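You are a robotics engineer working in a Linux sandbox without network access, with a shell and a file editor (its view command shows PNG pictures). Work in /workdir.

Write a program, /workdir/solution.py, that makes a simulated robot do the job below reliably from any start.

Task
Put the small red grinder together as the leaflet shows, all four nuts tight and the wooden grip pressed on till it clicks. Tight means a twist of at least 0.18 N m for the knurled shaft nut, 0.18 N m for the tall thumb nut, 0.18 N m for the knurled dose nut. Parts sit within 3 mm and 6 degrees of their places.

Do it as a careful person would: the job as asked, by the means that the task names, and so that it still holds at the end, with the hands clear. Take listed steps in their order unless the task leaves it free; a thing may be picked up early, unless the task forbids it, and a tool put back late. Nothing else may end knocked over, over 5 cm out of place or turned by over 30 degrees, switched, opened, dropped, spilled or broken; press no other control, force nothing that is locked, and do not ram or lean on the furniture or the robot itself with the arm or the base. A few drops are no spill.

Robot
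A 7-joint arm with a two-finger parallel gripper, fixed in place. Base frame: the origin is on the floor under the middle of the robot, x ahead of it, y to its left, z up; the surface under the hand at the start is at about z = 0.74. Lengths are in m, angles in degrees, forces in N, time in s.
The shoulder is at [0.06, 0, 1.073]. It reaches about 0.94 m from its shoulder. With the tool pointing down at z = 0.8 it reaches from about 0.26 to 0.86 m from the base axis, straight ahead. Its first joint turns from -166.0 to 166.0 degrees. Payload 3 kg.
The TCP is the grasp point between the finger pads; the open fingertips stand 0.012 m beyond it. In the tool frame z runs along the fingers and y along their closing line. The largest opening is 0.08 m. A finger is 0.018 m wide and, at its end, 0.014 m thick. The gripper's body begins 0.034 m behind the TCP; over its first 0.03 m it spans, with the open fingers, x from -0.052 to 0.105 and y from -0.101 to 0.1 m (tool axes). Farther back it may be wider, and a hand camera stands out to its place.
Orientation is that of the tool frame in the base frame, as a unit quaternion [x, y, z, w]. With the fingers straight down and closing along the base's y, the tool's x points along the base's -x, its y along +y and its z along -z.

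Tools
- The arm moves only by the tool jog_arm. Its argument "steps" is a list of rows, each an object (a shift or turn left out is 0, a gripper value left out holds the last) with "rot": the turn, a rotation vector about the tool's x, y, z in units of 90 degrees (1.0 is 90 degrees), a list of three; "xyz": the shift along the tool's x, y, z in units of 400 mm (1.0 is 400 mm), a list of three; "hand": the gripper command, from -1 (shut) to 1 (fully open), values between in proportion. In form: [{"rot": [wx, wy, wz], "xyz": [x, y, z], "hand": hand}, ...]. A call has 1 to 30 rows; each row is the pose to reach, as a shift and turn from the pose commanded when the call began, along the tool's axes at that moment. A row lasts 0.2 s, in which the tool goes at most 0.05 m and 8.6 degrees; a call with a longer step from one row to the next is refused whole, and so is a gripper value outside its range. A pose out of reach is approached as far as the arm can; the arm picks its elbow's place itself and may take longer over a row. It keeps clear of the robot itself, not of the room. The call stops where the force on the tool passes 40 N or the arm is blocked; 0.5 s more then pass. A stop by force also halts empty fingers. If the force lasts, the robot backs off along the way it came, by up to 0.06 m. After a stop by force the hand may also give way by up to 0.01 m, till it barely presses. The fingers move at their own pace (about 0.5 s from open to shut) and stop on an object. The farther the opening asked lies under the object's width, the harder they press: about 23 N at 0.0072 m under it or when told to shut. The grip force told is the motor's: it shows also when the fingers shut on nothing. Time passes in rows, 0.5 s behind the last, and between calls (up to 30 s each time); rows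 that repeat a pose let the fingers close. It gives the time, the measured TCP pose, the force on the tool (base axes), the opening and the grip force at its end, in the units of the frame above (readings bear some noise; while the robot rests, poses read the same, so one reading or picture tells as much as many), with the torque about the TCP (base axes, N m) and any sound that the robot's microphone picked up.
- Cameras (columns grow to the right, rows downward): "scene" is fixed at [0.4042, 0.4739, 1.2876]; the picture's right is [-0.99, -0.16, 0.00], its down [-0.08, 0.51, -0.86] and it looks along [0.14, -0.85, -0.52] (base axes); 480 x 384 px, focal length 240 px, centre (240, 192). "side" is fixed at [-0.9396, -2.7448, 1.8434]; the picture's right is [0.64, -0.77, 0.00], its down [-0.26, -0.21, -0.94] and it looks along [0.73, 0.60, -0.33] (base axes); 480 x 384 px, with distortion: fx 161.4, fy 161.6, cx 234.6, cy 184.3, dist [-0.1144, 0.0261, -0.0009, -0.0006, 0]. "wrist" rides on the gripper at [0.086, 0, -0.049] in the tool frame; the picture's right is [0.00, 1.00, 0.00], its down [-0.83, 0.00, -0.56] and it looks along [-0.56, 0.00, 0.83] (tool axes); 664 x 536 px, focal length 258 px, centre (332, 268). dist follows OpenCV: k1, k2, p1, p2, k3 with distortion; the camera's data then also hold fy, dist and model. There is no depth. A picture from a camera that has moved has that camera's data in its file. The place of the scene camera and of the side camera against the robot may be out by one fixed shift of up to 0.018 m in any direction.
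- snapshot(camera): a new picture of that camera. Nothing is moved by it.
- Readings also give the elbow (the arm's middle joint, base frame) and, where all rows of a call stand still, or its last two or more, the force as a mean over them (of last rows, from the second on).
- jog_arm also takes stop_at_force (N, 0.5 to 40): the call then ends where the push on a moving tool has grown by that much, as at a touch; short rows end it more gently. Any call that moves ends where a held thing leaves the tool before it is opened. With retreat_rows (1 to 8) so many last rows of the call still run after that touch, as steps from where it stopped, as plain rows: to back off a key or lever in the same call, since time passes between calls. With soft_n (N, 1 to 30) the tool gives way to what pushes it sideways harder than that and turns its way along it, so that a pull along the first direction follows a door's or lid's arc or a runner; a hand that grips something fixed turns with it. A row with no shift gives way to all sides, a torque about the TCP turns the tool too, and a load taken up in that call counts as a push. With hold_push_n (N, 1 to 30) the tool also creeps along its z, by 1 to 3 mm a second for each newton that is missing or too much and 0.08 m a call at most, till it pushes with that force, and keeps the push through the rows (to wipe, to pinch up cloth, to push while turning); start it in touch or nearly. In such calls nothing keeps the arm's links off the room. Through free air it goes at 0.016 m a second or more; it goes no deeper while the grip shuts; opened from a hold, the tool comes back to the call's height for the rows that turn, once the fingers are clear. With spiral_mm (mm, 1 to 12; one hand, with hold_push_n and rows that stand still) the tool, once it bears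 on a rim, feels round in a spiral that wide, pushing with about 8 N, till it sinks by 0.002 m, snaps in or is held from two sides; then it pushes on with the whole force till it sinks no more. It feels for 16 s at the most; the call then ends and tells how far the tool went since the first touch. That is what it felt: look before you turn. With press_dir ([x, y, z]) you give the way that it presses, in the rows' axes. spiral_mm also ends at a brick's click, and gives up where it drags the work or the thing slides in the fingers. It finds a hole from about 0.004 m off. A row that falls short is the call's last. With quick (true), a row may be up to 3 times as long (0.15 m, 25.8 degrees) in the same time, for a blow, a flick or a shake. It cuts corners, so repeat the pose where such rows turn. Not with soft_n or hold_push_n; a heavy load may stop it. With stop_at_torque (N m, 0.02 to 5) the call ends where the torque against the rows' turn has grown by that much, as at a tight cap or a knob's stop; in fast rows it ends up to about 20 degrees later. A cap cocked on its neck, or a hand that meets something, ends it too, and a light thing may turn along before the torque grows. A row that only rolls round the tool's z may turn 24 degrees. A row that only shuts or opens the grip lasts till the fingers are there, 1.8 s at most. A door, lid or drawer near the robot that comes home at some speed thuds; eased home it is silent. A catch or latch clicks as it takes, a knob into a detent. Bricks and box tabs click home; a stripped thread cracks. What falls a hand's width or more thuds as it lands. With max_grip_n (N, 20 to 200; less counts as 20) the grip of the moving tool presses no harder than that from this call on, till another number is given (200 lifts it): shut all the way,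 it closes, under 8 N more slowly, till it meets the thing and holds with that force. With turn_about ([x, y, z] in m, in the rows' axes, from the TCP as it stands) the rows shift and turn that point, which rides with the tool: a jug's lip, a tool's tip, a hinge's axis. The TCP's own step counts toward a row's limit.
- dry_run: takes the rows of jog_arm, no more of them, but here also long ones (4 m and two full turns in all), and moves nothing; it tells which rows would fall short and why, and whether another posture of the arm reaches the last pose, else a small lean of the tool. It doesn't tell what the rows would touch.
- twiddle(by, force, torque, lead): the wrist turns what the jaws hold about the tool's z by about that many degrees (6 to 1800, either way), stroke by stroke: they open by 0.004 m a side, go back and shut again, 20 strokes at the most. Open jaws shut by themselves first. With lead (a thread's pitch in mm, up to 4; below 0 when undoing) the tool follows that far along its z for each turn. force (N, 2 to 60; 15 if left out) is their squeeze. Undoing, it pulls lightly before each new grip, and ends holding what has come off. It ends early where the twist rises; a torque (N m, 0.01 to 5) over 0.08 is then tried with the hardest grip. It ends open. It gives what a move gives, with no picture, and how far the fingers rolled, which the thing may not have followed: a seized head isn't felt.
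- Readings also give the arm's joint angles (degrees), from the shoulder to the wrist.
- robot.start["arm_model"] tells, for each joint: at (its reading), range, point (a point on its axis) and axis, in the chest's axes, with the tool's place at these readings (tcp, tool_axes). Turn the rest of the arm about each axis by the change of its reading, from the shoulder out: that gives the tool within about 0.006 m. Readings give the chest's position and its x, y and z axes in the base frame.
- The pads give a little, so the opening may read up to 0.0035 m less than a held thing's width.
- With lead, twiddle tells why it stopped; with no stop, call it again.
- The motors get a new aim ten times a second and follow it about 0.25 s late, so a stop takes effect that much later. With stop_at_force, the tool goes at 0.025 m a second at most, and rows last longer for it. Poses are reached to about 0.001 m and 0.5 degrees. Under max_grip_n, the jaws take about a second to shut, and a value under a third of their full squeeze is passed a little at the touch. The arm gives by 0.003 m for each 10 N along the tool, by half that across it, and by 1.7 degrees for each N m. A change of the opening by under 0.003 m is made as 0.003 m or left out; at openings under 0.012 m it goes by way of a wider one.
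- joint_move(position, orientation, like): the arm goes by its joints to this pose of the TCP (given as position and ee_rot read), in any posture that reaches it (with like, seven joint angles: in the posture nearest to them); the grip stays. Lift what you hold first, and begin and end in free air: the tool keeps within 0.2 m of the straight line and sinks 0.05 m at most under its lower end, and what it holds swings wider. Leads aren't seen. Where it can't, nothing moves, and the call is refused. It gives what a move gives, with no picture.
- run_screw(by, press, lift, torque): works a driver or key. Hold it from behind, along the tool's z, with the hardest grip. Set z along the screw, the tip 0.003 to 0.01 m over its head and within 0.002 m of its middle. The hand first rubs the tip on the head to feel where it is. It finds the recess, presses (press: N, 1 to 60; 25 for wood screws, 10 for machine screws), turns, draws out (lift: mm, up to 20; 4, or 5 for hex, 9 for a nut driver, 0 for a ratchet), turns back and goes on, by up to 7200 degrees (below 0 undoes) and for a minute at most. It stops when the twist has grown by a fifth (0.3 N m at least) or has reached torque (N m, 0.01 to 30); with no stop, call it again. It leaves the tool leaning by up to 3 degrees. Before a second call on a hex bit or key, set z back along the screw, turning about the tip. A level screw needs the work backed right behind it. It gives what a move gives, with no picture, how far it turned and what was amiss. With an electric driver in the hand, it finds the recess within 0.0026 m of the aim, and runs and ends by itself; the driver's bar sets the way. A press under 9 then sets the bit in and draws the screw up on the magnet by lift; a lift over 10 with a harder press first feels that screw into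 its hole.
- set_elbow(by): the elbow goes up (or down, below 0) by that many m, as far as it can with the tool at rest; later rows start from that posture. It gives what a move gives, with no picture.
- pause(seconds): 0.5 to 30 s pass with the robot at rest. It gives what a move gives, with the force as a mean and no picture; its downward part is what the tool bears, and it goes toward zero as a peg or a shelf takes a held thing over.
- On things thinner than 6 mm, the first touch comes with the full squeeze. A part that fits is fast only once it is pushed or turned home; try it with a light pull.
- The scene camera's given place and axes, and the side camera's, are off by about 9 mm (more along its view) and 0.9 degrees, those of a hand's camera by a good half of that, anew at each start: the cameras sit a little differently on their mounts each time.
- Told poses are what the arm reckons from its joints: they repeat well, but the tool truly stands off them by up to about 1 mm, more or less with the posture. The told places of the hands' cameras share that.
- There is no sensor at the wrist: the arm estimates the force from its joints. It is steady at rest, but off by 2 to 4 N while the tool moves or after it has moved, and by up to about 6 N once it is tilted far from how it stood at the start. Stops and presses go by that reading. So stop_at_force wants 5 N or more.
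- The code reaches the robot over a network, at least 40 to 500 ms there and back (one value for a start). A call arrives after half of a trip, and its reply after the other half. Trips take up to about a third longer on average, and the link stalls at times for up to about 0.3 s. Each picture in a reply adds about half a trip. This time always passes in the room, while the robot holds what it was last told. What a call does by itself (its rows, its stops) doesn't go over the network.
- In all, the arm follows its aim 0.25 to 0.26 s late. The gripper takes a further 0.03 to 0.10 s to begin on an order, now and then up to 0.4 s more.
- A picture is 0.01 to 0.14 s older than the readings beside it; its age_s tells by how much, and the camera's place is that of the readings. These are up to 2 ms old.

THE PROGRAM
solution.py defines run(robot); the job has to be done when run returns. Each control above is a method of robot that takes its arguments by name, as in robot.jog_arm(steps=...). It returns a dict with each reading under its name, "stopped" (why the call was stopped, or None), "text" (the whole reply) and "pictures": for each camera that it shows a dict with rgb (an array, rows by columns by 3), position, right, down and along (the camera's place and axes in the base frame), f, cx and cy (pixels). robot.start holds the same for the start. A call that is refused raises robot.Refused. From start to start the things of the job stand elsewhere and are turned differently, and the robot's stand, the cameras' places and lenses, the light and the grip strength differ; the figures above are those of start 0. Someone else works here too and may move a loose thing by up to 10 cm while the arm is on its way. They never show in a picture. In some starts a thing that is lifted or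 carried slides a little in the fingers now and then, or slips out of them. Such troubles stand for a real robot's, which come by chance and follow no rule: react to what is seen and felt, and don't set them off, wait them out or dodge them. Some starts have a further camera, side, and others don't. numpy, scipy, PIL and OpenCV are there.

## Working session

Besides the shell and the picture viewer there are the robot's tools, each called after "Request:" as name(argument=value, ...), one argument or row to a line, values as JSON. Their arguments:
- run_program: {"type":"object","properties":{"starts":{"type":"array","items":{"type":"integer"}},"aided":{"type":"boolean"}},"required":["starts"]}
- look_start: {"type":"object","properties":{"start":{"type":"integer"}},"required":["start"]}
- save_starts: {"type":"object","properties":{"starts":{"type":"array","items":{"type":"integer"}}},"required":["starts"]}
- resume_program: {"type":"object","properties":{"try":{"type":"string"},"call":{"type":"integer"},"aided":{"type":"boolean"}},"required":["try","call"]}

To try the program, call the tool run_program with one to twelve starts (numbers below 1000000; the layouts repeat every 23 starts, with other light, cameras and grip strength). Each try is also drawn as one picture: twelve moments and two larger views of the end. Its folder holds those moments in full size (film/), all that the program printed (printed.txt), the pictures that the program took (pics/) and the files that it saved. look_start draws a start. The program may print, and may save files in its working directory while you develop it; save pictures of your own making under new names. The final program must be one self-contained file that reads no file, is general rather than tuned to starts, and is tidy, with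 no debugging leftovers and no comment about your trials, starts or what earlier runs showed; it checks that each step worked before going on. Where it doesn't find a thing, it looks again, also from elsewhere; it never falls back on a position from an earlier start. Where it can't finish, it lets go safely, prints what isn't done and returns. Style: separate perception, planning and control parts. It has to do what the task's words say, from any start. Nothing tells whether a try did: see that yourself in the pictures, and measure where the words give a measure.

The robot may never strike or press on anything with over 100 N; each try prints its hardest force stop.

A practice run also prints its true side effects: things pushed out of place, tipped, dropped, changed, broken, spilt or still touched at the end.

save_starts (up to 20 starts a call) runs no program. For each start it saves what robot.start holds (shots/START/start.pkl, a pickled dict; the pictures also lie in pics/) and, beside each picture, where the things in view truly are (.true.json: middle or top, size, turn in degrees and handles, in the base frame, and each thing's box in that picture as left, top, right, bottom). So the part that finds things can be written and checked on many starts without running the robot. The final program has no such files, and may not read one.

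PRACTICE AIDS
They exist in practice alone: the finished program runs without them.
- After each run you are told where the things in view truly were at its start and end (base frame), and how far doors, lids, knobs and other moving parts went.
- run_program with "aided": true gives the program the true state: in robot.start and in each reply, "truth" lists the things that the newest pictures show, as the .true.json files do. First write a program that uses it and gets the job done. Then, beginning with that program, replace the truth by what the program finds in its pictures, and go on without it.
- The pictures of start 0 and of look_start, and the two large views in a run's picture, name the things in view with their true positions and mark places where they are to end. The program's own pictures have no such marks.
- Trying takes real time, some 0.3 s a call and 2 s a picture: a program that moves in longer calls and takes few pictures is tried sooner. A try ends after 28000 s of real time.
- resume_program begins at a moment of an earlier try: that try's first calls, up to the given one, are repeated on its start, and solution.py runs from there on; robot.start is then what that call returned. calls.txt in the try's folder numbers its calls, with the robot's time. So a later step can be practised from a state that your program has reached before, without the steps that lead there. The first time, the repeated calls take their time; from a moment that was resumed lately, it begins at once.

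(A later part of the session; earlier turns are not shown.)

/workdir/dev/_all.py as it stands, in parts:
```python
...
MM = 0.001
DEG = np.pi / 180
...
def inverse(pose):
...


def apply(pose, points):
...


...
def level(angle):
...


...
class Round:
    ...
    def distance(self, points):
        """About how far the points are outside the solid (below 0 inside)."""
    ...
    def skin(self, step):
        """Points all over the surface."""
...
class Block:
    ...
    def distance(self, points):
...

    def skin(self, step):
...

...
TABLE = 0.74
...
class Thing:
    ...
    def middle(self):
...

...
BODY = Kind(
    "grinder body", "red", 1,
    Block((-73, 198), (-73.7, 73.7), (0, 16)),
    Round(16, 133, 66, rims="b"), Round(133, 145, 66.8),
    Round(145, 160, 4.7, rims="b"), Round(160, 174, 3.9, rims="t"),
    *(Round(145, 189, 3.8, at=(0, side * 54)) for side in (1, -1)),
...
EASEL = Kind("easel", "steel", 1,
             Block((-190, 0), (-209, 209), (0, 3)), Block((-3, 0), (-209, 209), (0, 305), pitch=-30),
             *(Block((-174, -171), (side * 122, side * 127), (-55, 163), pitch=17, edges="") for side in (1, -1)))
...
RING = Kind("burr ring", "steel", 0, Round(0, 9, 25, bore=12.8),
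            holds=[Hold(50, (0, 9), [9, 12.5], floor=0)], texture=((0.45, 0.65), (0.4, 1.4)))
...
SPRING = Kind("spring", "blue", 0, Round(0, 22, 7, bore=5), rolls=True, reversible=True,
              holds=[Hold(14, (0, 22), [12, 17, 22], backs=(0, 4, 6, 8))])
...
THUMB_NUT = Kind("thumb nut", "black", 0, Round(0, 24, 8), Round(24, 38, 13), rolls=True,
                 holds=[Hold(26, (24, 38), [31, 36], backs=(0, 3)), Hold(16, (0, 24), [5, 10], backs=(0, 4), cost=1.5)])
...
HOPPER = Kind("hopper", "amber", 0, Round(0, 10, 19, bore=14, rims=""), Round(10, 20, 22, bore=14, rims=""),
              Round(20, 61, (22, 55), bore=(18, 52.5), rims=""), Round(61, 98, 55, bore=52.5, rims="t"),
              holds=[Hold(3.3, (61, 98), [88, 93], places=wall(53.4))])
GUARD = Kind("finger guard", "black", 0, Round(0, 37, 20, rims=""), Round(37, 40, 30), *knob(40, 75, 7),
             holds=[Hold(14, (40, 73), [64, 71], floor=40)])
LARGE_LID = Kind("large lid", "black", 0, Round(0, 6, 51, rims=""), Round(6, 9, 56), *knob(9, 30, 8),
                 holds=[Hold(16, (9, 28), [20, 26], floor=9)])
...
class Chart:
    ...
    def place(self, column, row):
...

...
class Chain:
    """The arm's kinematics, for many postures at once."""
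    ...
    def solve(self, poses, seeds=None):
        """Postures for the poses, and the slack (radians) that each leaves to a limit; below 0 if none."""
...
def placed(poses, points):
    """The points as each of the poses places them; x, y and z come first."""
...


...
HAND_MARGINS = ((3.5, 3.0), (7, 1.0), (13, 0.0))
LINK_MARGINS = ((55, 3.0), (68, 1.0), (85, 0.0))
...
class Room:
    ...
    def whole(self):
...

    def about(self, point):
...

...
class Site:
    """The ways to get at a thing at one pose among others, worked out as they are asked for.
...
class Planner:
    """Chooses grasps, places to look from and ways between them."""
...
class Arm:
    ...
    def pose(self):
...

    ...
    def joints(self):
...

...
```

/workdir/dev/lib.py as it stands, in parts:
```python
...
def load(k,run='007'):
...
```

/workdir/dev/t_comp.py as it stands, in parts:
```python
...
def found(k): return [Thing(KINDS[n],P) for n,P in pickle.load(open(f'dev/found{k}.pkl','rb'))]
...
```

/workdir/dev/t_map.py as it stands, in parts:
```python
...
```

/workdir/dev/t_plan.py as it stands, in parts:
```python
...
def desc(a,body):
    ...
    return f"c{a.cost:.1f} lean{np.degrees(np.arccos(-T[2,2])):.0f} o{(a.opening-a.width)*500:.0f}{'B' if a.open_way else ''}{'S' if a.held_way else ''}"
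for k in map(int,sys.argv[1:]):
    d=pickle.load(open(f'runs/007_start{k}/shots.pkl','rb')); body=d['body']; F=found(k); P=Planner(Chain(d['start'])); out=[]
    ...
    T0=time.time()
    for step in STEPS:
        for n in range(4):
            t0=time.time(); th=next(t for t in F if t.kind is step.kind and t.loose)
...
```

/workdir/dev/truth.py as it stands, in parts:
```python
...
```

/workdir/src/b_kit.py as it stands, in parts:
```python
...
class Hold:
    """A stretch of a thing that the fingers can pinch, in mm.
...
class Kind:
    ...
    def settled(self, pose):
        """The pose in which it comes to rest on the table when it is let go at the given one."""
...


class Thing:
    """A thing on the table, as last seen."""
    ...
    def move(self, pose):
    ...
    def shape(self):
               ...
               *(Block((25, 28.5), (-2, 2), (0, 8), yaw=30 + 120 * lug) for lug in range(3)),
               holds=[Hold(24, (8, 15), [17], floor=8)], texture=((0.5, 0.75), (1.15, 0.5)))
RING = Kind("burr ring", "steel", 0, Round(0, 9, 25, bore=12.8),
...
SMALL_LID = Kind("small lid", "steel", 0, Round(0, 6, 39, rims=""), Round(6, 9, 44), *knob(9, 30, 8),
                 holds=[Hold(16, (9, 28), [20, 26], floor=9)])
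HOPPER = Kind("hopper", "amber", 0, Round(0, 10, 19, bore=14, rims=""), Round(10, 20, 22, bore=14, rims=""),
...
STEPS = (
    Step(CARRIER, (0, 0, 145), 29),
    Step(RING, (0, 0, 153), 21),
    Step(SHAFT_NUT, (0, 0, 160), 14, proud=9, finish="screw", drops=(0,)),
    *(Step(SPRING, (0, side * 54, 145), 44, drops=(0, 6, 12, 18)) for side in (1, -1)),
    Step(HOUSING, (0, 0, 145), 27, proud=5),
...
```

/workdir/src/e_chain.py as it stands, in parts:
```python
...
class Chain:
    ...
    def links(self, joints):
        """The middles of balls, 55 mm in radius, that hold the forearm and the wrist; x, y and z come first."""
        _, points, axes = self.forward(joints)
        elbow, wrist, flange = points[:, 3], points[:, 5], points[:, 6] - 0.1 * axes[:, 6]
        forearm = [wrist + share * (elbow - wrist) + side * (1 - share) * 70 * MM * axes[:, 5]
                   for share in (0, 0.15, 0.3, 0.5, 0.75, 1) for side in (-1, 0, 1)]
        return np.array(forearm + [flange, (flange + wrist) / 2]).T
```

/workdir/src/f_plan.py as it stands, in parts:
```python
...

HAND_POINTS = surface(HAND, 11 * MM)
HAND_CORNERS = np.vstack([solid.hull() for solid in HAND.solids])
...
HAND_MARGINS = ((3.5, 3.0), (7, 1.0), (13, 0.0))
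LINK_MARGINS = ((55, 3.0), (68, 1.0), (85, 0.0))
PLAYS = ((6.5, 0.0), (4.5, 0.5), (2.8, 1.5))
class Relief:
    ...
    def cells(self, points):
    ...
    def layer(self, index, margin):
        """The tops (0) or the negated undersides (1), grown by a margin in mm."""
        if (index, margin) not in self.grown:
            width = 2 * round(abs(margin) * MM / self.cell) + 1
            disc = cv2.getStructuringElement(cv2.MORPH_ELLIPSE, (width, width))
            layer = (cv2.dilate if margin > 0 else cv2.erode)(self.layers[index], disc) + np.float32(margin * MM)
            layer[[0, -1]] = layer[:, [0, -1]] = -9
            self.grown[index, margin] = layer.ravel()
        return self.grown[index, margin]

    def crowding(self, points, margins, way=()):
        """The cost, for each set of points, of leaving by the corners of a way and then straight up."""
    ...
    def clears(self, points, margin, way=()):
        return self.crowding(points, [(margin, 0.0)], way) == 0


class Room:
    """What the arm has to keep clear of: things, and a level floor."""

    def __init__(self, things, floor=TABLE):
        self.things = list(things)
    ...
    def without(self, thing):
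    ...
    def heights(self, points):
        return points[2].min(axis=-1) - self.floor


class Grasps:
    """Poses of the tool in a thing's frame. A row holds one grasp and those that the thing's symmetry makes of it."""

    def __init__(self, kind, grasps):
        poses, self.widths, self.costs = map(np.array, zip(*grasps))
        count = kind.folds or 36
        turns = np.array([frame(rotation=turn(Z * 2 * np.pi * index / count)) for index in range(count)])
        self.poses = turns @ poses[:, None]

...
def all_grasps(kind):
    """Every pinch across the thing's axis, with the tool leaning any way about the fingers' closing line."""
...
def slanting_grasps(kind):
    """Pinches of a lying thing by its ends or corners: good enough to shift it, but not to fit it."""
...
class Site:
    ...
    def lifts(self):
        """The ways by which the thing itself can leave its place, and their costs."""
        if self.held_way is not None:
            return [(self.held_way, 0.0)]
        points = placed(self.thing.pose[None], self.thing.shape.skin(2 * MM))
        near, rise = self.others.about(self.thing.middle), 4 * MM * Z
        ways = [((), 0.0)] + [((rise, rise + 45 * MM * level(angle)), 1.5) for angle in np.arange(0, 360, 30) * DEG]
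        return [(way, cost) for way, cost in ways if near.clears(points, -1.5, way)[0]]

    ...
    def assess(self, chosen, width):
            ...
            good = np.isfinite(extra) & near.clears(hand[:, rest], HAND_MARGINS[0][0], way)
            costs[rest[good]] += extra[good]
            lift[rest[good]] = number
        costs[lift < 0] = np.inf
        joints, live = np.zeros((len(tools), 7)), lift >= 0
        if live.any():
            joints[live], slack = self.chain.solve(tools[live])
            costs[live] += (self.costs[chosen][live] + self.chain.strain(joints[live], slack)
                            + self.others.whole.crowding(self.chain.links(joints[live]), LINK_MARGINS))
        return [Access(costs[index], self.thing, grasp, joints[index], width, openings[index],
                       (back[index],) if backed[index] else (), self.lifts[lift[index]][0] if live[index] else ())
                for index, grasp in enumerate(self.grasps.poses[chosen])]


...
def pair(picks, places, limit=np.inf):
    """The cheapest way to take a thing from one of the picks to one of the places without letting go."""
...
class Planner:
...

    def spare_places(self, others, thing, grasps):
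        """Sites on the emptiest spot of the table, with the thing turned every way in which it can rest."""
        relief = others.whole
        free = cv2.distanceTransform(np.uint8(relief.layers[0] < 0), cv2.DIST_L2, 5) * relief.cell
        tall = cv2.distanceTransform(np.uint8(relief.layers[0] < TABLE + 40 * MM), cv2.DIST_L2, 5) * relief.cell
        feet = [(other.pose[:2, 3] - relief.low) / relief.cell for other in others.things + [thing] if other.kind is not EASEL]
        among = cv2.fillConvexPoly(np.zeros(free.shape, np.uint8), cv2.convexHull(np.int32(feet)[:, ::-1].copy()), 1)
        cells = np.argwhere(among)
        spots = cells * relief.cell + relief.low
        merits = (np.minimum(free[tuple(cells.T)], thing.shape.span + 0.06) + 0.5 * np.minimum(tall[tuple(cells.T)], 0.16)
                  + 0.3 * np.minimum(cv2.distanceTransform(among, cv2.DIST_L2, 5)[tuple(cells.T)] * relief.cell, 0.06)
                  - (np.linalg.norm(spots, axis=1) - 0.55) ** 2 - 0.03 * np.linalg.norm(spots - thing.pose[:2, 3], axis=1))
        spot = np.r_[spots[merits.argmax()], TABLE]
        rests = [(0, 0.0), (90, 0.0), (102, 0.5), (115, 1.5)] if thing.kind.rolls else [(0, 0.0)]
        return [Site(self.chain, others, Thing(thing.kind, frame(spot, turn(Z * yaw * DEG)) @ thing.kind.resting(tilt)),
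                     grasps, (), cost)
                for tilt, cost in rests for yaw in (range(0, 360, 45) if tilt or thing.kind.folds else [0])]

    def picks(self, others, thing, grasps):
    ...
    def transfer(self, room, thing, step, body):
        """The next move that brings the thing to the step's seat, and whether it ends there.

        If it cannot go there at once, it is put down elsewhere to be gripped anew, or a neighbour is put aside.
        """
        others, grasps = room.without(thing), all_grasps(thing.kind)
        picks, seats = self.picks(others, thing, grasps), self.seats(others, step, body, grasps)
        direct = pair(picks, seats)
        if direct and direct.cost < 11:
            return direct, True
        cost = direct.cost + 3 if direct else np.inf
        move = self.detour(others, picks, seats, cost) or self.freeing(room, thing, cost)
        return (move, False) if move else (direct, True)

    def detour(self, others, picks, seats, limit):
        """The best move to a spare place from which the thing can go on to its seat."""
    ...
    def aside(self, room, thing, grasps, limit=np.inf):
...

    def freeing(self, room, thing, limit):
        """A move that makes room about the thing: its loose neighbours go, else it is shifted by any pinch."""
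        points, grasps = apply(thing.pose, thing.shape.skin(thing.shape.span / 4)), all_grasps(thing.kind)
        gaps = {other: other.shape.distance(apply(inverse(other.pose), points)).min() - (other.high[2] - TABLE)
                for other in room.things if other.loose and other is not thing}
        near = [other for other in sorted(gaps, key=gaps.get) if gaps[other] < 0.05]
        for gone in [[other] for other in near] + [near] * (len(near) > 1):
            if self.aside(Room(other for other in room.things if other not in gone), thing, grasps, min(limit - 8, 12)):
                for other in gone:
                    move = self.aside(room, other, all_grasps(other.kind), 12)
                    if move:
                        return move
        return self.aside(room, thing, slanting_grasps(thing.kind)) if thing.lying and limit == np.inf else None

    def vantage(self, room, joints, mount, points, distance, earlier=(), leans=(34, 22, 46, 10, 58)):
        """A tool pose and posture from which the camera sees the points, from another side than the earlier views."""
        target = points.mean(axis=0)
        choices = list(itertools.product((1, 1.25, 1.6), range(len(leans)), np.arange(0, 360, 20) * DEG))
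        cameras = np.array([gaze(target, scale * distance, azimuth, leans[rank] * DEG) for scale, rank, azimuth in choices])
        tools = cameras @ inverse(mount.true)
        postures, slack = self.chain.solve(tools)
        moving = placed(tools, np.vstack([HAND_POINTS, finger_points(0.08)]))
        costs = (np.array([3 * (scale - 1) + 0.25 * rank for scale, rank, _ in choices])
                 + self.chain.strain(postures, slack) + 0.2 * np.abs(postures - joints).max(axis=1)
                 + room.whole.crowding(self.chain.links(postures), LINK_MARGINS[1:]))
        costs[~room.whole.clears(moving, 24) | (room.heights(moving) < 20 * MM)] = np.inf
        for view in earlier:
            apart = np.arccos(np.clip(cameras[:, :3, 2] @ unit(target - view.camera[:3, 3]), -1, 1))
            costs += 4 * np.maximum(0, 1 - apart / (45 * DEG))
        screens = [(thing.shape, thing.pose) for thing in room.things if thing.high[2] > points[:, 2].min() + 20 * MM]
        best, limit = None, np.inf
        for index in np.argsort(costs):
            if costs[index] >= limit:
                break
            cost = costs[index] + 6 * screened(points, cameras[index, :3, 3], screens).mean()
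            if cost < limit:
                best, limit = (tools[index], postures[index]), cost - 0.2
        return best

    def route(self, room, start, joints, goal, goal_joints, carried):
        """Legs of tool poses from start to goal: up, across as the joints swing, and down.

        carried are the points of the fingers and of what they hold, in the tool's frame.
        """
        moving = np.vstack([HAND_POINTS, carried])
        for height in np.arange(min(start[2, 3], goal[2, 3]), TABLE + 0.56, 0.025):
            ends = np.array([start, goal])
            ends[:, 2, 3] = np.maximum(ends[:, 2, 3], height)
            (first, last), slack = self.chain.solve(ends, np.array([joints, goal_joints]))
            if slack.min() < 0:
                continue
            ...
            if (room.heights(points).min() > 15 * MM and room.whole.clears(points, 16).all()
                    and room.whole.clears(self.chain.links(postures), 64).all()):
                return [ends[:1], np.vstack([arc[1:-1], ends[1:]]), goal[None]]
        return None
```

View /workdir/v/a.png

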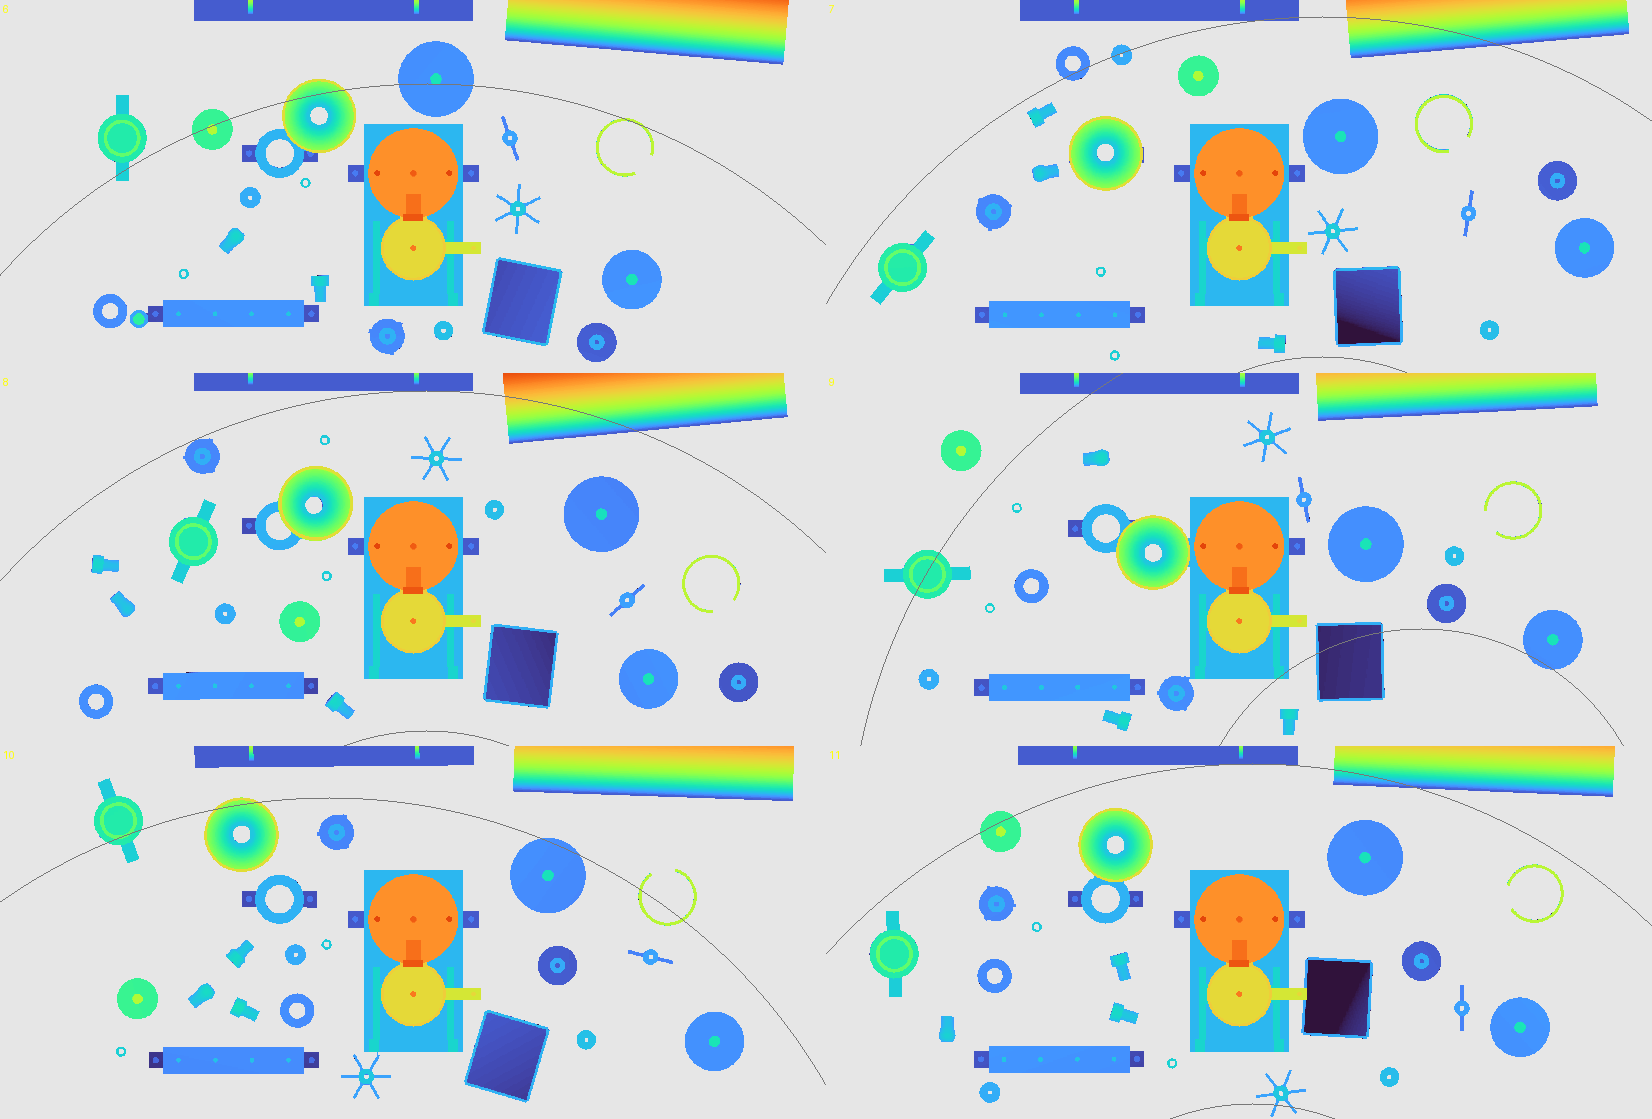

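```bash
cd /workdir && python3 - <<'EOF'
p='src/f_plan.py'; s=open(p).read()
s=s.replace('''            width = 2 * round(abs(margin) * MM / self.cell) + 1
            disc = cv2.getStructuringElement(cv2.MORPH_ELLIPSE, (width, width))
            layer = (cv2.dilate if margin > 0 else cv2.erode)(self.layers[index], disc) + np.float32(margin * MM)
''','''            grow = cv2.dilate if margin > 0 else cv2.erode
            tiers = ((1, 0.35), (0.92, 0.65), (0.74, 0.88), (0.45, 1)) if margin > 30 else ((1, 1),)
            layer = np.max([grow(self.layers[index], disc(across * abs(margin) * MM / self.cell))
                            + np.float32(up * margin * MM) for across, up in tiers], axis=0)
''')
s=s.replace('''HAND_POINTS = surface''','''def disc(radius):
    return cv2.getStructuringElement(cv2.MORPH_ELLIPSE, (2 * round(radius) + 1,) * 2)


HAND_POINTS = surface''')
s=s.replace('''        return self.crowding(points, [(margin, 0.0)], way) == 0
''','''        return self.crowding(points, [(margin, 0.0)], way) == 0

    def covers(self, points):
        """Whether something hangs or lies over any of the points."""
        undersides = -self.layer(1, -1.5)[self.cells(points)]
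        return ((undersides > points[2] + 4 * MM) & (undersides < 8)).any()
''')
s=s.replace('''        ways = [((), 0.0)] + [((rise, rise + 45 * MM * level(angle)), 1.5) for angle in np.arange(0, 360, 30) * DEG]
        return [(way, cost) for way, cost in ways if near.clears(points, -1.5, way)[0]]''','''        ways = [(rise, rise + 45 * MM * level(angle)) for angle in np.arange(0, 360, 30) * DEG]
        return [((), 0.0)] * (not near.covers(points)) + [(way, 1.5) for way in ways if near.clears(points, -1.5, way)[0]]''')
s=s.replace("LINK_MARGINS = ((55, 3.0), (68, 1.0), (85, 0.0))","LINK_MARGINS = ((54, 4.0), (62, 1.5), (76, 0.0))")
s=s.replace("self.chain.links(postures), 64)","self.chain.links(postures), 62)")
s=s.replace("merits = (np.minimum(free[tuple(cells.T)], thing.shape.span + 0.06)","merits = (np.minimum(free[tuple(cells.T)], thing.shape.span + max(0.06, 2 * thing.shape.high[2]))")
s=s.replace('''    def vantage(self''','''    def walled_in(self, room, thing, earlier, body):
        """Whether the parts of the earlier steps, once fitted, will bar the arm's way to the thing."""
        if thing.kind.rolls and thing.lying:
            grasps = slanting_grasps(thing.kind)
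        else:
            grasps = all_grasps(thing.kind)
        now = [other for other in room.things if not other.loose]
        then = now + [Thing(step.kind, body @ step.seat) for step in earlier]
        later = self.aside(Room(then), thing, grasps, 9)
        return not later and self.aside(Room(now), thing, grasps)

    def vantage(self''')
open(p,'w').write(s)
p='src/e_chain.py'; s=open(p).read()
s=s.replace('''        forearm = [wrist + share * (elbow - wrist) + side * (1 - share) * 70 * MM * axes[:, 5]
                   for share in (0, 0.15, 0.3, 0.5, 0.75, 1) for side in (-1, 0, 1)]
''','''        forearm = [wrist - back * MM * axes[:, 4] + side * MM * axes[:, 5] for back, side in
                   ((0, -12), (0, 35), (0, 85), (55, 60), (110, 55), (160, 25), (200, 0), (250, 0), (300, 0))]
''').replace("forearm + [flange, (flange + wrist) / 2]","forearm + [elbow, flange, (flange + wrist) / 2]").replace("55 mm in radius","50 mm in radius")
open(p,'w').write(s)
p='src/b_kit.py'; s=open(p).read()
s=s.replace("holds=[Hold(24, (8, 15), [17], floor=8)], texture","holds=[Hold(24, (8, 15), [17], floor=8), Hold(51, (0, 8), [9], floor=0, cost=0.5)],\n               texture")
open(p,'w').write(s)
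p='dev/t_plan.py'; s=open(p).read()
s=s.replace("    for step in STEPS:\n","""    for i,step in enumerate(STEPS):
        for th in F:
            if th.kind is step.kind and P.walled_in(Room(F),th,STEPS[:i],body):
                mv=P.aside(Room(F),th,all_grasps(th.kind)); out.append(f"early {th.kind.name}(aside): {mv and desc(mv.pick,body)} {time.time()-T0:.0f}s")
                if mv: th.move(th.kind.settled(mv.place.thing.pose))
    for step in STEPS:
""")
open(p,'w').write(s)
EOF
(timeout 560 python3 dev/t_plan.py 0 1 2 3 4 5 > v/f1.txt 2>&1 & sleep 2; timeout 560 python3 dev/t_plan.py 6 7 8 9 10 11 > v/f2.txt 2>&1; wait); cat v/f1.txt v/f2.txt
```

```text
0
  120s
  spring: 10.8 [c2.4 lean24 o7|c6.4 lean68 o7 dz0] 1s
  hopper(aside): 0.0 [c0.0 lean1 o7|c0.0 lean0 o7 dz-0] 5s
  spring(aside): 5.4 [c3.3 lean11 o7|c0.3 lean8 o7 dz-0] 6s
  thumb nut(aside): 8.8 [c4.6 lean40 o6|c2.8 lean40 o6 dz-0] 3s
  hopper(aside): 0.0 [c0.0 lean0 o7|c0.0 lean0 o7 dz-0] 2s
1
  49s
  burr carrier(aside): 4.2 [c2.1 lean20 o6|c0.4 lean20 o6 dz-0] 2s
  thumb nut(aside): 2.2 [c0.5 lean10 o7|c0.0 lean3 o7 dz-0] 5s
  dose plate(aside): 5.4 [c4.2 lean0 o7|c0.0 lean0 o7 dz-0] 1s
2
  45s
  thumb nut(aside): 7.2 [c3.1 lean53 o7|c2.2 lean25 o7 dz-0] 4s
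3
  61s
  hopper(aside): 0.0 [c0.0 lean0 o7|c0.0 lean0 o7 dz-0] 2s
  thumb nut(aside): 0.2 [c0.2 lean2 o7|c0.0 lean0 o7 dz-0] 6s
  thumb nut: 9.2 [c3.6 lean23 o7|c5.1 lean68 o7 dz0] 1s
  doser star: 9.5 [c5.1 lean10 o7|c3.4 lean10 o7 dz0] 1s
4
  31s
  thumb nut: 9.2 [c4.0 lean43 o7|c3.1 lean45 o7 dz0] 1s
5
  36s
  thumb nut(aside): 3.8 [c0.9 lean19 o7|c0.3 lean15 o7 dz-0] 4s
  wooden grip(aside): 1.7 [c0.1 lean7 o7|c0.1 lean0 o7 dz-0] 2s
6
  46s
  thumb nut(aside): 3.2 [c1.9 lean24 o7|c0.7 lean23 o7 dz-0] 3s
  thumb nut(aside): 6.6 [c3.0 lean52 o7|c1.4 lean27 o7 dz-0] 3s
  thumb nut: 10.1 [c1.7 lean23 o7|c6.8 lean68 o7B dz0] 1s
  large lid: NONE 1s
7
  44s
8
  51s
  hopper(aside): 0.0 [c0.0 lean3 o7|c0.0 lean0 o7 dz-0] 6s
  thumb nut(aside): 0.1 [c0.0 lean4 o7|c0.1 lean0 o7 dz-0] 3s
  hopper(aside): 0.0 [c0.0 lean0 o7|c0.0 lean0 o7 dz-0] 2s
  wooden grip(aside): 1.7 [c0.0 lean2 o7|c0.2 lean8 o7 dz-0] 2s
9
  63s
  thumb nut(aside): 3.2 [c2.6 lean11 o7|c0.1 lean8 o7 dz-0] 4s
  thumb nut: 9.9 [c4.2 lean22 o7|c5.2 lean68 o7 dz0] 1s
  doser star(aside): 8.2 [c7.1 lean10 o7|c0.1 lean10 o7 dz-0] 5s
  sweeper(aside): 9.0 [c7.1 lean40 o7|c1.9 lean40 o7 dz-0] 2s
10
  44s
11
  38s
```

```bash
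cd /workdir && cat > dev/t.py <<'EOF'
from t_comp import *
k=6
d=pickle.load(open(f'runs/007_start{k}/shots.pkl','rb')); body=d['body']; F=found(k); P=Planner(Chain(d['start']))
th=next(t for t in F if t.kind is LARGE_LID)
print(th.middle,apply(inverse(body),th.middle))
others=Room([t for t in F if not t.kind.holds]); g=all_grasps(LARGE_LID)
s=Site(P.chain,others,th,g)
ok=np.isfinite(s.costs); tools=s.tools[ok]; q,sl=P.chain.solve(tools); print(ok.sum(),(sl>1*DEG).sum())
tools,q=tools[sl>DEG],q[sl>DEG]
hand=others.about(th.middle).crowding(placed(tools,HAND_POINTS),HAND_MARGINS)
L=P.chain.links(q); 
gap=np.array([BODY.shape.distance(apply(inverse(body),L[:,i].T)).min() for i in range(len(q))])
print(np.isfinite(hand).sum())
for i in np.argsort(-gap)[:14]: print(round(gap[i]*1000),hand[i],tools[i][:3,2],np.degrees(q[i]).round())
EOF
python3 dev/t.py
```

```text
[ 0.866 -0.015  0.755] [-0.141  0.034  0.015]
1332 487
29
80 inf [ 0.269  0.743 -0.612] [-18.  77.  16.  48.  44.  58.  70.]
80 inf [ 0.269  0.743 -0.612] [-18.  78.  16.  48.  44.  58.  70.]
67 inf [ 0.24   0.662 -0.71 ] [-16.  75.  14.  50.  38.  56.  75.]
66 inf [ 0.24   0.662 -0.71 ] [-16.  75.  14.  50.  38.  56.  75.]
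60 inf [ 0.217  0.601 -0.769] [-14.  74.  13.  51.  34.  54.  79.]
60 inf [ 0.217  0.601 -0.769] [ -14.   74.   13.   51.   34.   54. -101.]
59 inf [ 0.04   0.072 -0.997] [ -2.  79.   1.  35.   3.  64. 116.]
59 inf [ 0.04   0.072 -0.997] [ -2.  79.   1.  35.   3.  64. -64.]
59 inf [ 0.217  0.601 -0.769] [-14.  74.  13.  50.  34.  54.  79.]
57 inf [ 0.395  0.685 -0.613] [-20.  71.  19.  62.  49.  44.  70.]
57 inf [ 0.053  0.063 -0.997] [ -2.  77.   1.  39.   3.  61. -53.]
56 inf [ 0.395  0.685 -0.613] [-20.  71.  19.  61.  49.  44.  70.]
56 inf [ 0.056  0.16  -0.986] [ -4.  77.   3.  39.   8.  62. 103.]
56 inf [ 0.056  0.16  -0.986] [ -4.  77.   3.  39.   8.  62. -77.]
```

```bash
cd /workdir && cat >> dev/t.py <<'EOF'
print()
for i in [i for i in np.argsort(-gap) if np.isfinite(hand[i])][:8]: print(round(gap[i]*1000),hand[i],others.whole.crowding(L[:,i:i+1],LINK_MARGINS),tools[i][:3,2],tools[i][:3,0],np.degrees(q[i]).round(),BODY.shape.distance(apply(inverse(body),L[:,i].T)).argmin())
EOF
python3 dev/t.py | tail -8
```

```text
52 1.0 [inf] [ 0.053 -0.07  -0.996] [ 0.641 -0.763  0.088] [   0.   76.   -1.   40.   -3.   61. -128.] 2
52 0.0 [inf] [ 0.079  0.026 -0.997] [0.936 0.341 0.083] [  -2.   74.    1.   45.    1.   57. -202.] 0
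52 0.0 [inf] [ 0.084 -0.004 -0.996] [0.996 0.    0.084] [  -1.   73.   -0.   46.   -0.   56. -181.] 2
52 0.0 [inf] [ 0.083  0.011 -0.997] [0.981 0.173 0.083] [  -1.   73.    0.   46.    1.   56. -192.] 0
51 0.0 [inf] [ 0.064 -0.06  -0.996] [ 0.763 -0.64   0.087] [   0.   75.   -1.   43.   -3.   59. -139.] 2
50 0.0 [inf] [ 0.083 -0.019 -0.996] [ 0.981 -0.173  0.085] [  -1.   73.   -0.   46.   -1.   56. -170.] 2
50 0.0 [inf] [ 0.072 -0.047 -0.996] [ 0.863 -0.498  0.086] [  -0.   74.   -1.   44.   -2.   57. -149.] 2
50 0.0 [inf] [ 0.079 -0.033 -0.996] [ 0.936 -0.34   0.086] [  -0.   73.   -1.   46.   -2.   56. -160.] 2
```

```bash
cd /workdir && python3 - <<'EOF'
p='src/f_plan.py'; s=open(p).read()
s=s.replace('''            tiers = ((1, 0.35), (0.92, 0.65), (0.74, 0.88), (0.45, 1)) if margin > 30 else ((1, 1),)
            layer = np.max([grow(self.layers[index], disc(across * abs(margin) * MM / self.cell))
                            + np.float32(up * margin * MM) for across, up in tiers], axis=0)
''','''            disc = cv2.getStructuringElement(cv2.MORPH_ELLIPSE, (2 * round(abs(margin) * MM / self.cell) + 1,) * 2)
            layer = grow(self.layers[index], disc) + np.float32(margin * MM)
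''')
s=s.replace('''def disc(radius):
    return cv2.getStructuringElement(cv2.MORPH_ELLIPSE, (2 * round(radius) + 1,) * 2)


''','')
s=s.replace("LINK_MARGINS = ((54, 4.0), (62, 1.5), (76, 0.0))\n","")
s=s.replace('''        return points[2].min(axis=-1) - self.floor
''','''        return points[2].min(axis=-1) - self.floor

    def crowding(self, balls):
        """The cost, for each set of the arm's balls, of being so near to things."""
        gaps = balls[..., 2].min(axis=1) - self.floor
        for thing in self.things:
            near = ((balls > thing.low - 80 * MM) & (balls < thing.high + 80 * MM)).all(axis=2)
            if near.any():
                np.minimum.at(gaps, np.nonzero(near)[0], thing.shape.distance(apply(inverse(thing.pose), balls[near])))
        return np.where(gaps > 51 * MM, 6 * np.maximum(0, (78 * MM - gaps) / (27 * MM)) ** 2, np.inf)
''')
s=s.replace("self.others.whole.crowding(self.chain.links(joints[live]), LINK_MARGINS))","self.others.crowding(self.chain.links(joints[live])))")
s=s.replace("room.whole.crowding(self.chain.links(postures), LINK_MARGINS[1:]))","3 * room.crowding(self.chain.links(postures)))")
s=s.replace("room.whole.clears(self.chain.links(postures), 62).all()","room.crowding(self.chain.links(postures)).max() < 1.5")
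a=s.index("    def walled_in"); b=s.index("    def vantage(self")
s=s[:a]+'''    def effort(self, things, thing, limit):
        """The least cost of getting at the thing among the others, up to a limit."""
        site = Site(self.chain, Room(things).without(thing), thing, all_grasps(thing.kind))
        there_and_back = pair([site], [site], 2 * limit)
        return there_and_back.pick.cost if there_and_back else limit

    def walled_in(self, room, thing, earlier, body):
        """Whether the parts of the earlier steps, once fitted, will be in the arm's way to the thing."""
        fixed = [other for other in room.things if not other.loose]
        later = self.effort(fixed + [Thing(step.kind, body @ step.seat) for step in earlier], thing, 12)
        return later > 4 and later > self.effort(fixed, thing, 12) + 1.5

'''+s[b:]
s=s.replace('''            if self.aside(Room(other for other in room.things if other not in gone), thing, grasps, min(limit - 8, 12)):''','''            if self.effort([other for other in room.things if other not in gone], thing, 12) < effort - 2:''')
s=s.replace('''        points, grasps = apply(thing.pose, thing.shape.skin(thing.shape.span / 4)), all_grasps(thing.kind)
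''','''        points, effort = apply(thing.pose, thing.shape.skin(thing.shape.span / 4)), self.effort(room.things, thing, 12)
''')
s=s.replace('''    def freeing(self, room, thing, limit):
        """A move that makes room about the thing: its loose neighbours go, else it is shifted by any pinch."""''','''    def freeing(self, room, thing):
        """A move that takes away a loose neighbour that is in the way."""''')
s=s.replace('''        return self.aside(room, thing, slanting_grasps(thing.kind)) if thing.lying and limit == np.inf else None
''','''        return None
''')
s=s.replace('''        cost = direct.cost + 3 if direct else np.inf
        move = self.detour(others, picks, seats, cost) or self.freeing(room, thing, cost)
        return (move, False) if move else (direct, True)
''','''        move = self.freeing(room, thing) or self.detour(others, picks, seats, direct.cost + 3 if direct else np.inf)
        if not move and not direct and thing.lying:
            move = self.aside(room, thing, slanting_grasps(thing.kind))
        return (move, False) if move else (direct, True)
''')
open(p,'w').write(s)
p='src/e_chain.py'; s=open(p).read()
s=s.replace("return np.array(forearm + [elbow, flange, (flange + wrist) / 2]).T","return np.stack(forearm + [elbow, flange, (flange + wrist) / 2], axis=1)").replace("wrist; x, y and z come first.","wrist.")
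open(p,'w').write(s)
p='src/b_kit.py'; s=open(p).read()
s=s.replace("Hold(16, (9, 28), [20, 26], floor=9)","Hold(16, (9, 28), [20, 26, 30], floor=9)")
open(p,'w').write(s)
EOF
(timeout 560 python3 dev/t_plan.py 0 1 2 3 4 5 > v/f1.txt 2>&1 & sleep 2; timeout 560 python3 dev/t_plan.py 6 7 8 9 10 11 > v/f2.txt 2>&1; wait); cat v/f1.txt v/f2.txt
```

```text
0
  47s
  spring: 10.8 [c2.4 lean24 o7|c6.4 lean68 o7 dz0] 1s
  hopper(aside): 0.0 [c0.0 lean1 o7|c0.0 lean0 o7 dz-0] 3s
  spring(aside): 5.1 [c3.0 lean11 o7|c0.3 lean8 o7 dz-0] 10s
  thumb nut(aside): 8.8 [c4.6 lean40 o6|c2.8 lean40 o6 dz-0] 3s
  hopper(aside): 0.0 [c0.0 lean0 o7|c0.0 lean0 o7 dz-0] 2s
1
  42s
  burr carrier(aside): 2.8 [c0.8 lean20 o6|c0.4 lean20 o6 dz-0] 3s
  thumb nut(aside): 2.2 [c0.5 lean10 o7|c0.0 lean3 o7 dz-0] 7s
  dose plate: 10.2 [c2.8 lean0 o7|c6.2 lean0 o7 dz8] 1s
2
  25s
  thumb nut(aside): 7.2 [c3.1 lean53 o7|c2.2 lean25 o7 dz-0] 4s
3
  60s
  hopper(aside): 0.0 [c0.0 lean0 o7|c0.0 lean0 o7 dz-0] 3s
  thumb nut(aside): 0.2 [c0.2 lean2 o7|c0.0 lean0 o7 dz-0] 8s
4
  20s
  thumb nut: 9.2 [c4.0 lean43 o7|c3.1 lean45 o7 dz0] 1s
5
  18s
  thumb nut(aside): 3.7 [c0.9 lean19 o7|c0.3 lean15 o7 dz-0] 5s
  wooden grip(aside): 1.7 [c0.1 lean7 o7|c0.1 lean0 o7 dz-0] 2s
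6
  54s
  early large lid(aside): c4.7 lean5 o7 12s
  large lid(aside): 0.0 [c0.0 lean0 o7|c0.0 lean0 o7 dz-0] 2s
  large lid(aside): 0.0 [c0.0 lean0 o7|c0.0 lean0 o7 dz-0] 2s
  large lid(aside): 0.0 [c0.0 lean0 o7|c0.0 lean0 o7 dz-0] 2s
  large lid(aside): 0.0 [c0.0 lean0 o7|c0.0 lean0 o7 dz-0] 2s
  large lid(aside): 0.0 [c0.0 lean0 o7|c0.0 lean0 o7 dz-0] 2s
  large lid(aside): 0.0 [c0.0 lean0 o7|c0.0 lean0 o7 dz-0] 2s
  large lid(aside): 0.0 [c0.0 lean0 o7|c0.0 lean0 o7 dz-0] 2s
  large lid(aside): 0.0 [c0.0 lean0 o7|c0.0 lean0 o7 dz-0] 3s
  large lid(aside): 0.0 [c0.0 lean0 o7|c0.0 lean0 o7 dz-0] 2s
  large lid(aside): 0.0 [c0.0 lean0 o7|c0.0 lean0 o7 dz-0] 2s
  large lid(aside): 0.0 [c0.0 lean0 o7|c0.0 lean0 o7 dz-0] 2s
  large lid(aside): 0.0 [c0.0 lean0 o7|c0.0 lean0 o7 dz-0] 2s
7
  23s
8
  31s
  spring: NONE 5s
  spring: NONE 5s
  thumb nut(aside): 0.1 [c0.0 lean4 o7|c0.1 lean0 o7 dz-0] 4s
  wooden grip(aside): 0.6 [c0.1 lean5 o7|c0.0 lean0 o7 dz-0] 2s
9
  40s
  thumb nut(aside): 3.2 [c2.6 lean11 o7|c0.1 lean8 o7 dz-0] 5s
  thumb nut: 9.9 [c4.2 lean22 o7|c5.2 lean68 o7 dz0] 1s
  sweeper(aside): 9.0 [c7.1 lean40 o7|c1.9 lean40 o7 dz-0] 3s
10
  18s
11
  22s
```

```bash
cd /workdir && cat > dev/t.py <<'EOF'
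from t_map import *
from t_plan import desc
k=8
d=pickle.load(open(f'runs/007_start{k}/shots.pkl','rb')); body=d['body']; F=found(k); P=Planner(Chain(d['start']))
for t in F: t.loose=bool(t.kind.holds)
for th in F:
  if th.kind is SPRING:
    print(apply(inverse(body),th.middle),th.pose[2,2],P.effort(F,th,20),P.effort([t for t in F if t.kind is not HOPPER],th,20),P.effort([t for t in F if t.kind not in(HOPPER,GUARD)],th,20))
k=6
d=pickle.load(open(f'runs/007_start{k}/shots.pkl','rb')); body=d['body']; F=found(k); P=Planner(Chain(d['start']))
for t in F: t.loose=bool(t.kind.holds)
th=next(t for t in F if t.kind is LARGE_LID); mv=P.aside(Room(F),th,all_grasps(LARGE_LID)); th.move(mv.place.thing.pose); print(apply(inverse(body),th.middle))
for t in F:
    if t.kind in(RING,THUMB_NUT): print(t.kind.name,apply(inverse(body),t.middle),t.pose[2,2],P.effort(F,t,20),[o.kind.name for o in F if o.loose and P.effort([x for x in F if x is not o],t,20)<P.effort(F,t,20)-2] if t.kind is RING else '')
EOF
sed -i 's/^for k in map(int,sys.argv\[1:\]):/for k in map(int,sys.argv[1:] if __name__=="__main__" else []):/' dev/t_plan.py; python3 dev/t.py
```

```text
[ 0.044 -0.13   0.011] -0.9999995628309877 20 20 20
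[-0.16  -0.133  0.01 ] -0.9999993104491776 20 20 20
[ 0.133 -0.204  0.015]
burr ring [ 0.207 -0.455  0.004] 0.9999926428645115 0.0015728728644722112 []
thumb nut [ 0.173 -0.14   0.011] 0.019068630992024126 20 
thumb nut [ 0.219 -0.412  0.018] -0.9999955895529414 2.233060504356268 
```

```bash
cd /workdir && python3 - <<'EOF'
p='src/f_plan.py'; s=open(p).read()
s=s.replace('''        site = Site(self.chain, Room(things).without(thing), thing, all_grasps(thing.kind))
        there_and_back = pair([site], [site], 2 * limit)
''','''        sites = self.picks(Room(things).without(thing), thing, all_grasps(thing.kind))
        there_and_back = pair(sites, sites, 2 * limit)
''')
a=s.index("    def spare_places"); b=s.index("        rests = [(0, 0.0)")
s=s[:a]+'''    def spare_spot(self, others, thing):
        """The spot among the things on the table that is farthest from them and still in easy reach."""
        relief = Room(others.things + [thing]).whole
        feet = [(other.pose[1::-1, 3] - relief.low) / relief.cell for other in others.things if other.kind is not EASEL]
        among = cv2.fillConvexPoly(np.zeros((relief.size,) * 2, np.uint8), cv2.convexHull(np.int32(feet)), 1)
        cells = np.nonzero(among)
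        free, lofty, inside = (cv2.distanceTransform(np.uint8(mask), cv2.DIST_L2, 5)[cells] * relief.cell
                               for mask in (relief.layers[0] < 0, relief.layers[0] < TABLE + 40 * MM, among))
        spots = np.transpose(cells) * relief.cell + relief.low
        merits = (np.minimum(free, thing.shape.span + max(0.06, 2 * thing.shape.high[2]))
                  + 0.4 * np.minimum(lofty, 0.15) + 0.2 * np.minimum(inside, 0.05)
                  - 30 * (np.linalg.norm(spots, axis=1) - 0.56) ** 4 - 0.02 * np.linalg.norm(spots - thing.middle[:2], axis=1))
        return np.r_[spots[merits.argmax()], TABLE]

    def spare_places(self, others, thing, grasps):
        """Sites on a spare spot, with the thing turned every way in which it can rest."""
        spot = self.spare_spot(others, thing)
'''+s[b:]
open(p,'w').write(s)
EOF
(timeout 560 python3 dev/t_plan.py 0 1 2 3 4 5 > v/f1.txt 2>&1 & sleep 2; timeout 560 python3 dev/t_plan.py 6 7 8 9 10 11 > v/f2.txt 2>&1; wait); cat v/f1.txt v/f2.txt
```

```text
0
  62s
  spring: 10.8 [c2.4 lean24 o7|c6.4 lean68 o7 dz0] 1s
  hopper(aside): 0.0 [c0.0 lean1 o7|c0.0 lean0 o7 dz-0] 4s
  spring(aside): 5.1 [c3.0 lean11 o7|c0.3 lean8 o7 dz-0] 14s
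  thumb nut(aside): 8.8 [c4.6 lean40 o6|c2.8 lean40 o6 dz-0] 5s
  hopper(aside): 0.0 [c0.0 lean0 o7|c0.0 lean0 o7 dz-0] 3s
1
  42s
  burr carrier(aside): 2.8 [c0.8 lean20 o6|c0.4 lean20 o6 dz-0] 3s
  thumb nut(aside): 2.2 [c0.5 lean10 o7|c0.0 lean3 o7 dz-0] 6s
  dose plate: 10.2 [c2.8 lean0 o7|c6.2 lean0 o7 dz8] 1s
2
  26s
  thumb nut(aside): 5.6 [c2.3 lean45 o7|c1.8 lean33 o7 dz-0] 3s
3
  56s
  hopper(aside): 0.0 [c0.0 lean0 o7|c0.0 lean0 o7 dz-0] 3s
  thumb nut(aside): 0.2 [c0.2 lean2 o7|c0.0 lean0 o7 dz-0] 8s
4
  10s
  thumb nut: 9.2 [c4.0 lean43 o7|c3.1 lean45 o7 dz0] 1s
5
  17s
  thumb nut(aside): 4.8 [c1.6 lean11 o7|c1.0 lean10 o7 dz-0] 6s
  wooden grip(aside): 1.7 [c0.1 lean7 o7|c0.1 lean0 o7 dz-0] 2s
6
  37s
  early large lid(aside): c4.7 lean5 o7 11s
  large lid(aside): 0.0 [c0.0 lean0 o7|c0.0 lean0 o7 dz-0] 2s
  thumb nut(aside): 3.1 [c1.9 lean24 o7|c0.7 lean23 o7 dz-0] 4s
  thumb nut(aside): 6.6 [c3.0 lean52 o7|c1.4 lean27 o7 dz-0] 4s
  thumb nut: 10.1 [c1.7 lean23 o7|c6.8 lean68 o7B dz0] 1s
7
  22s
8
  41s
  hopper(aside): 0.0 [c0.0 lean3 o7|c0.0 lean0 o7 dz-0] 10s
  thumb nut(aside): 0.1 [c0.0 lean4 o7|c0.1 lean0 o7 dz-0] 3s
  wooden grip(aside): 0.6 [c0.1 lean5 o7|c0.0 lean0 o7 dz-0] 5s
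9
  40s
  thumb nut(aside): 3.2 [c2.6 lean11 o7|c0.1 lean8 o7 dz-0] 6s
  thumb nut: 9.9 [c4.2 lean22 o7|c5.2 lean68 o7 dz0] 1s
  sweeper(aside): 9.1 [c7.1 lean40 o7|c1.9 lean40 o7 dz-0] 3s
10
  22s
11
  19s
```

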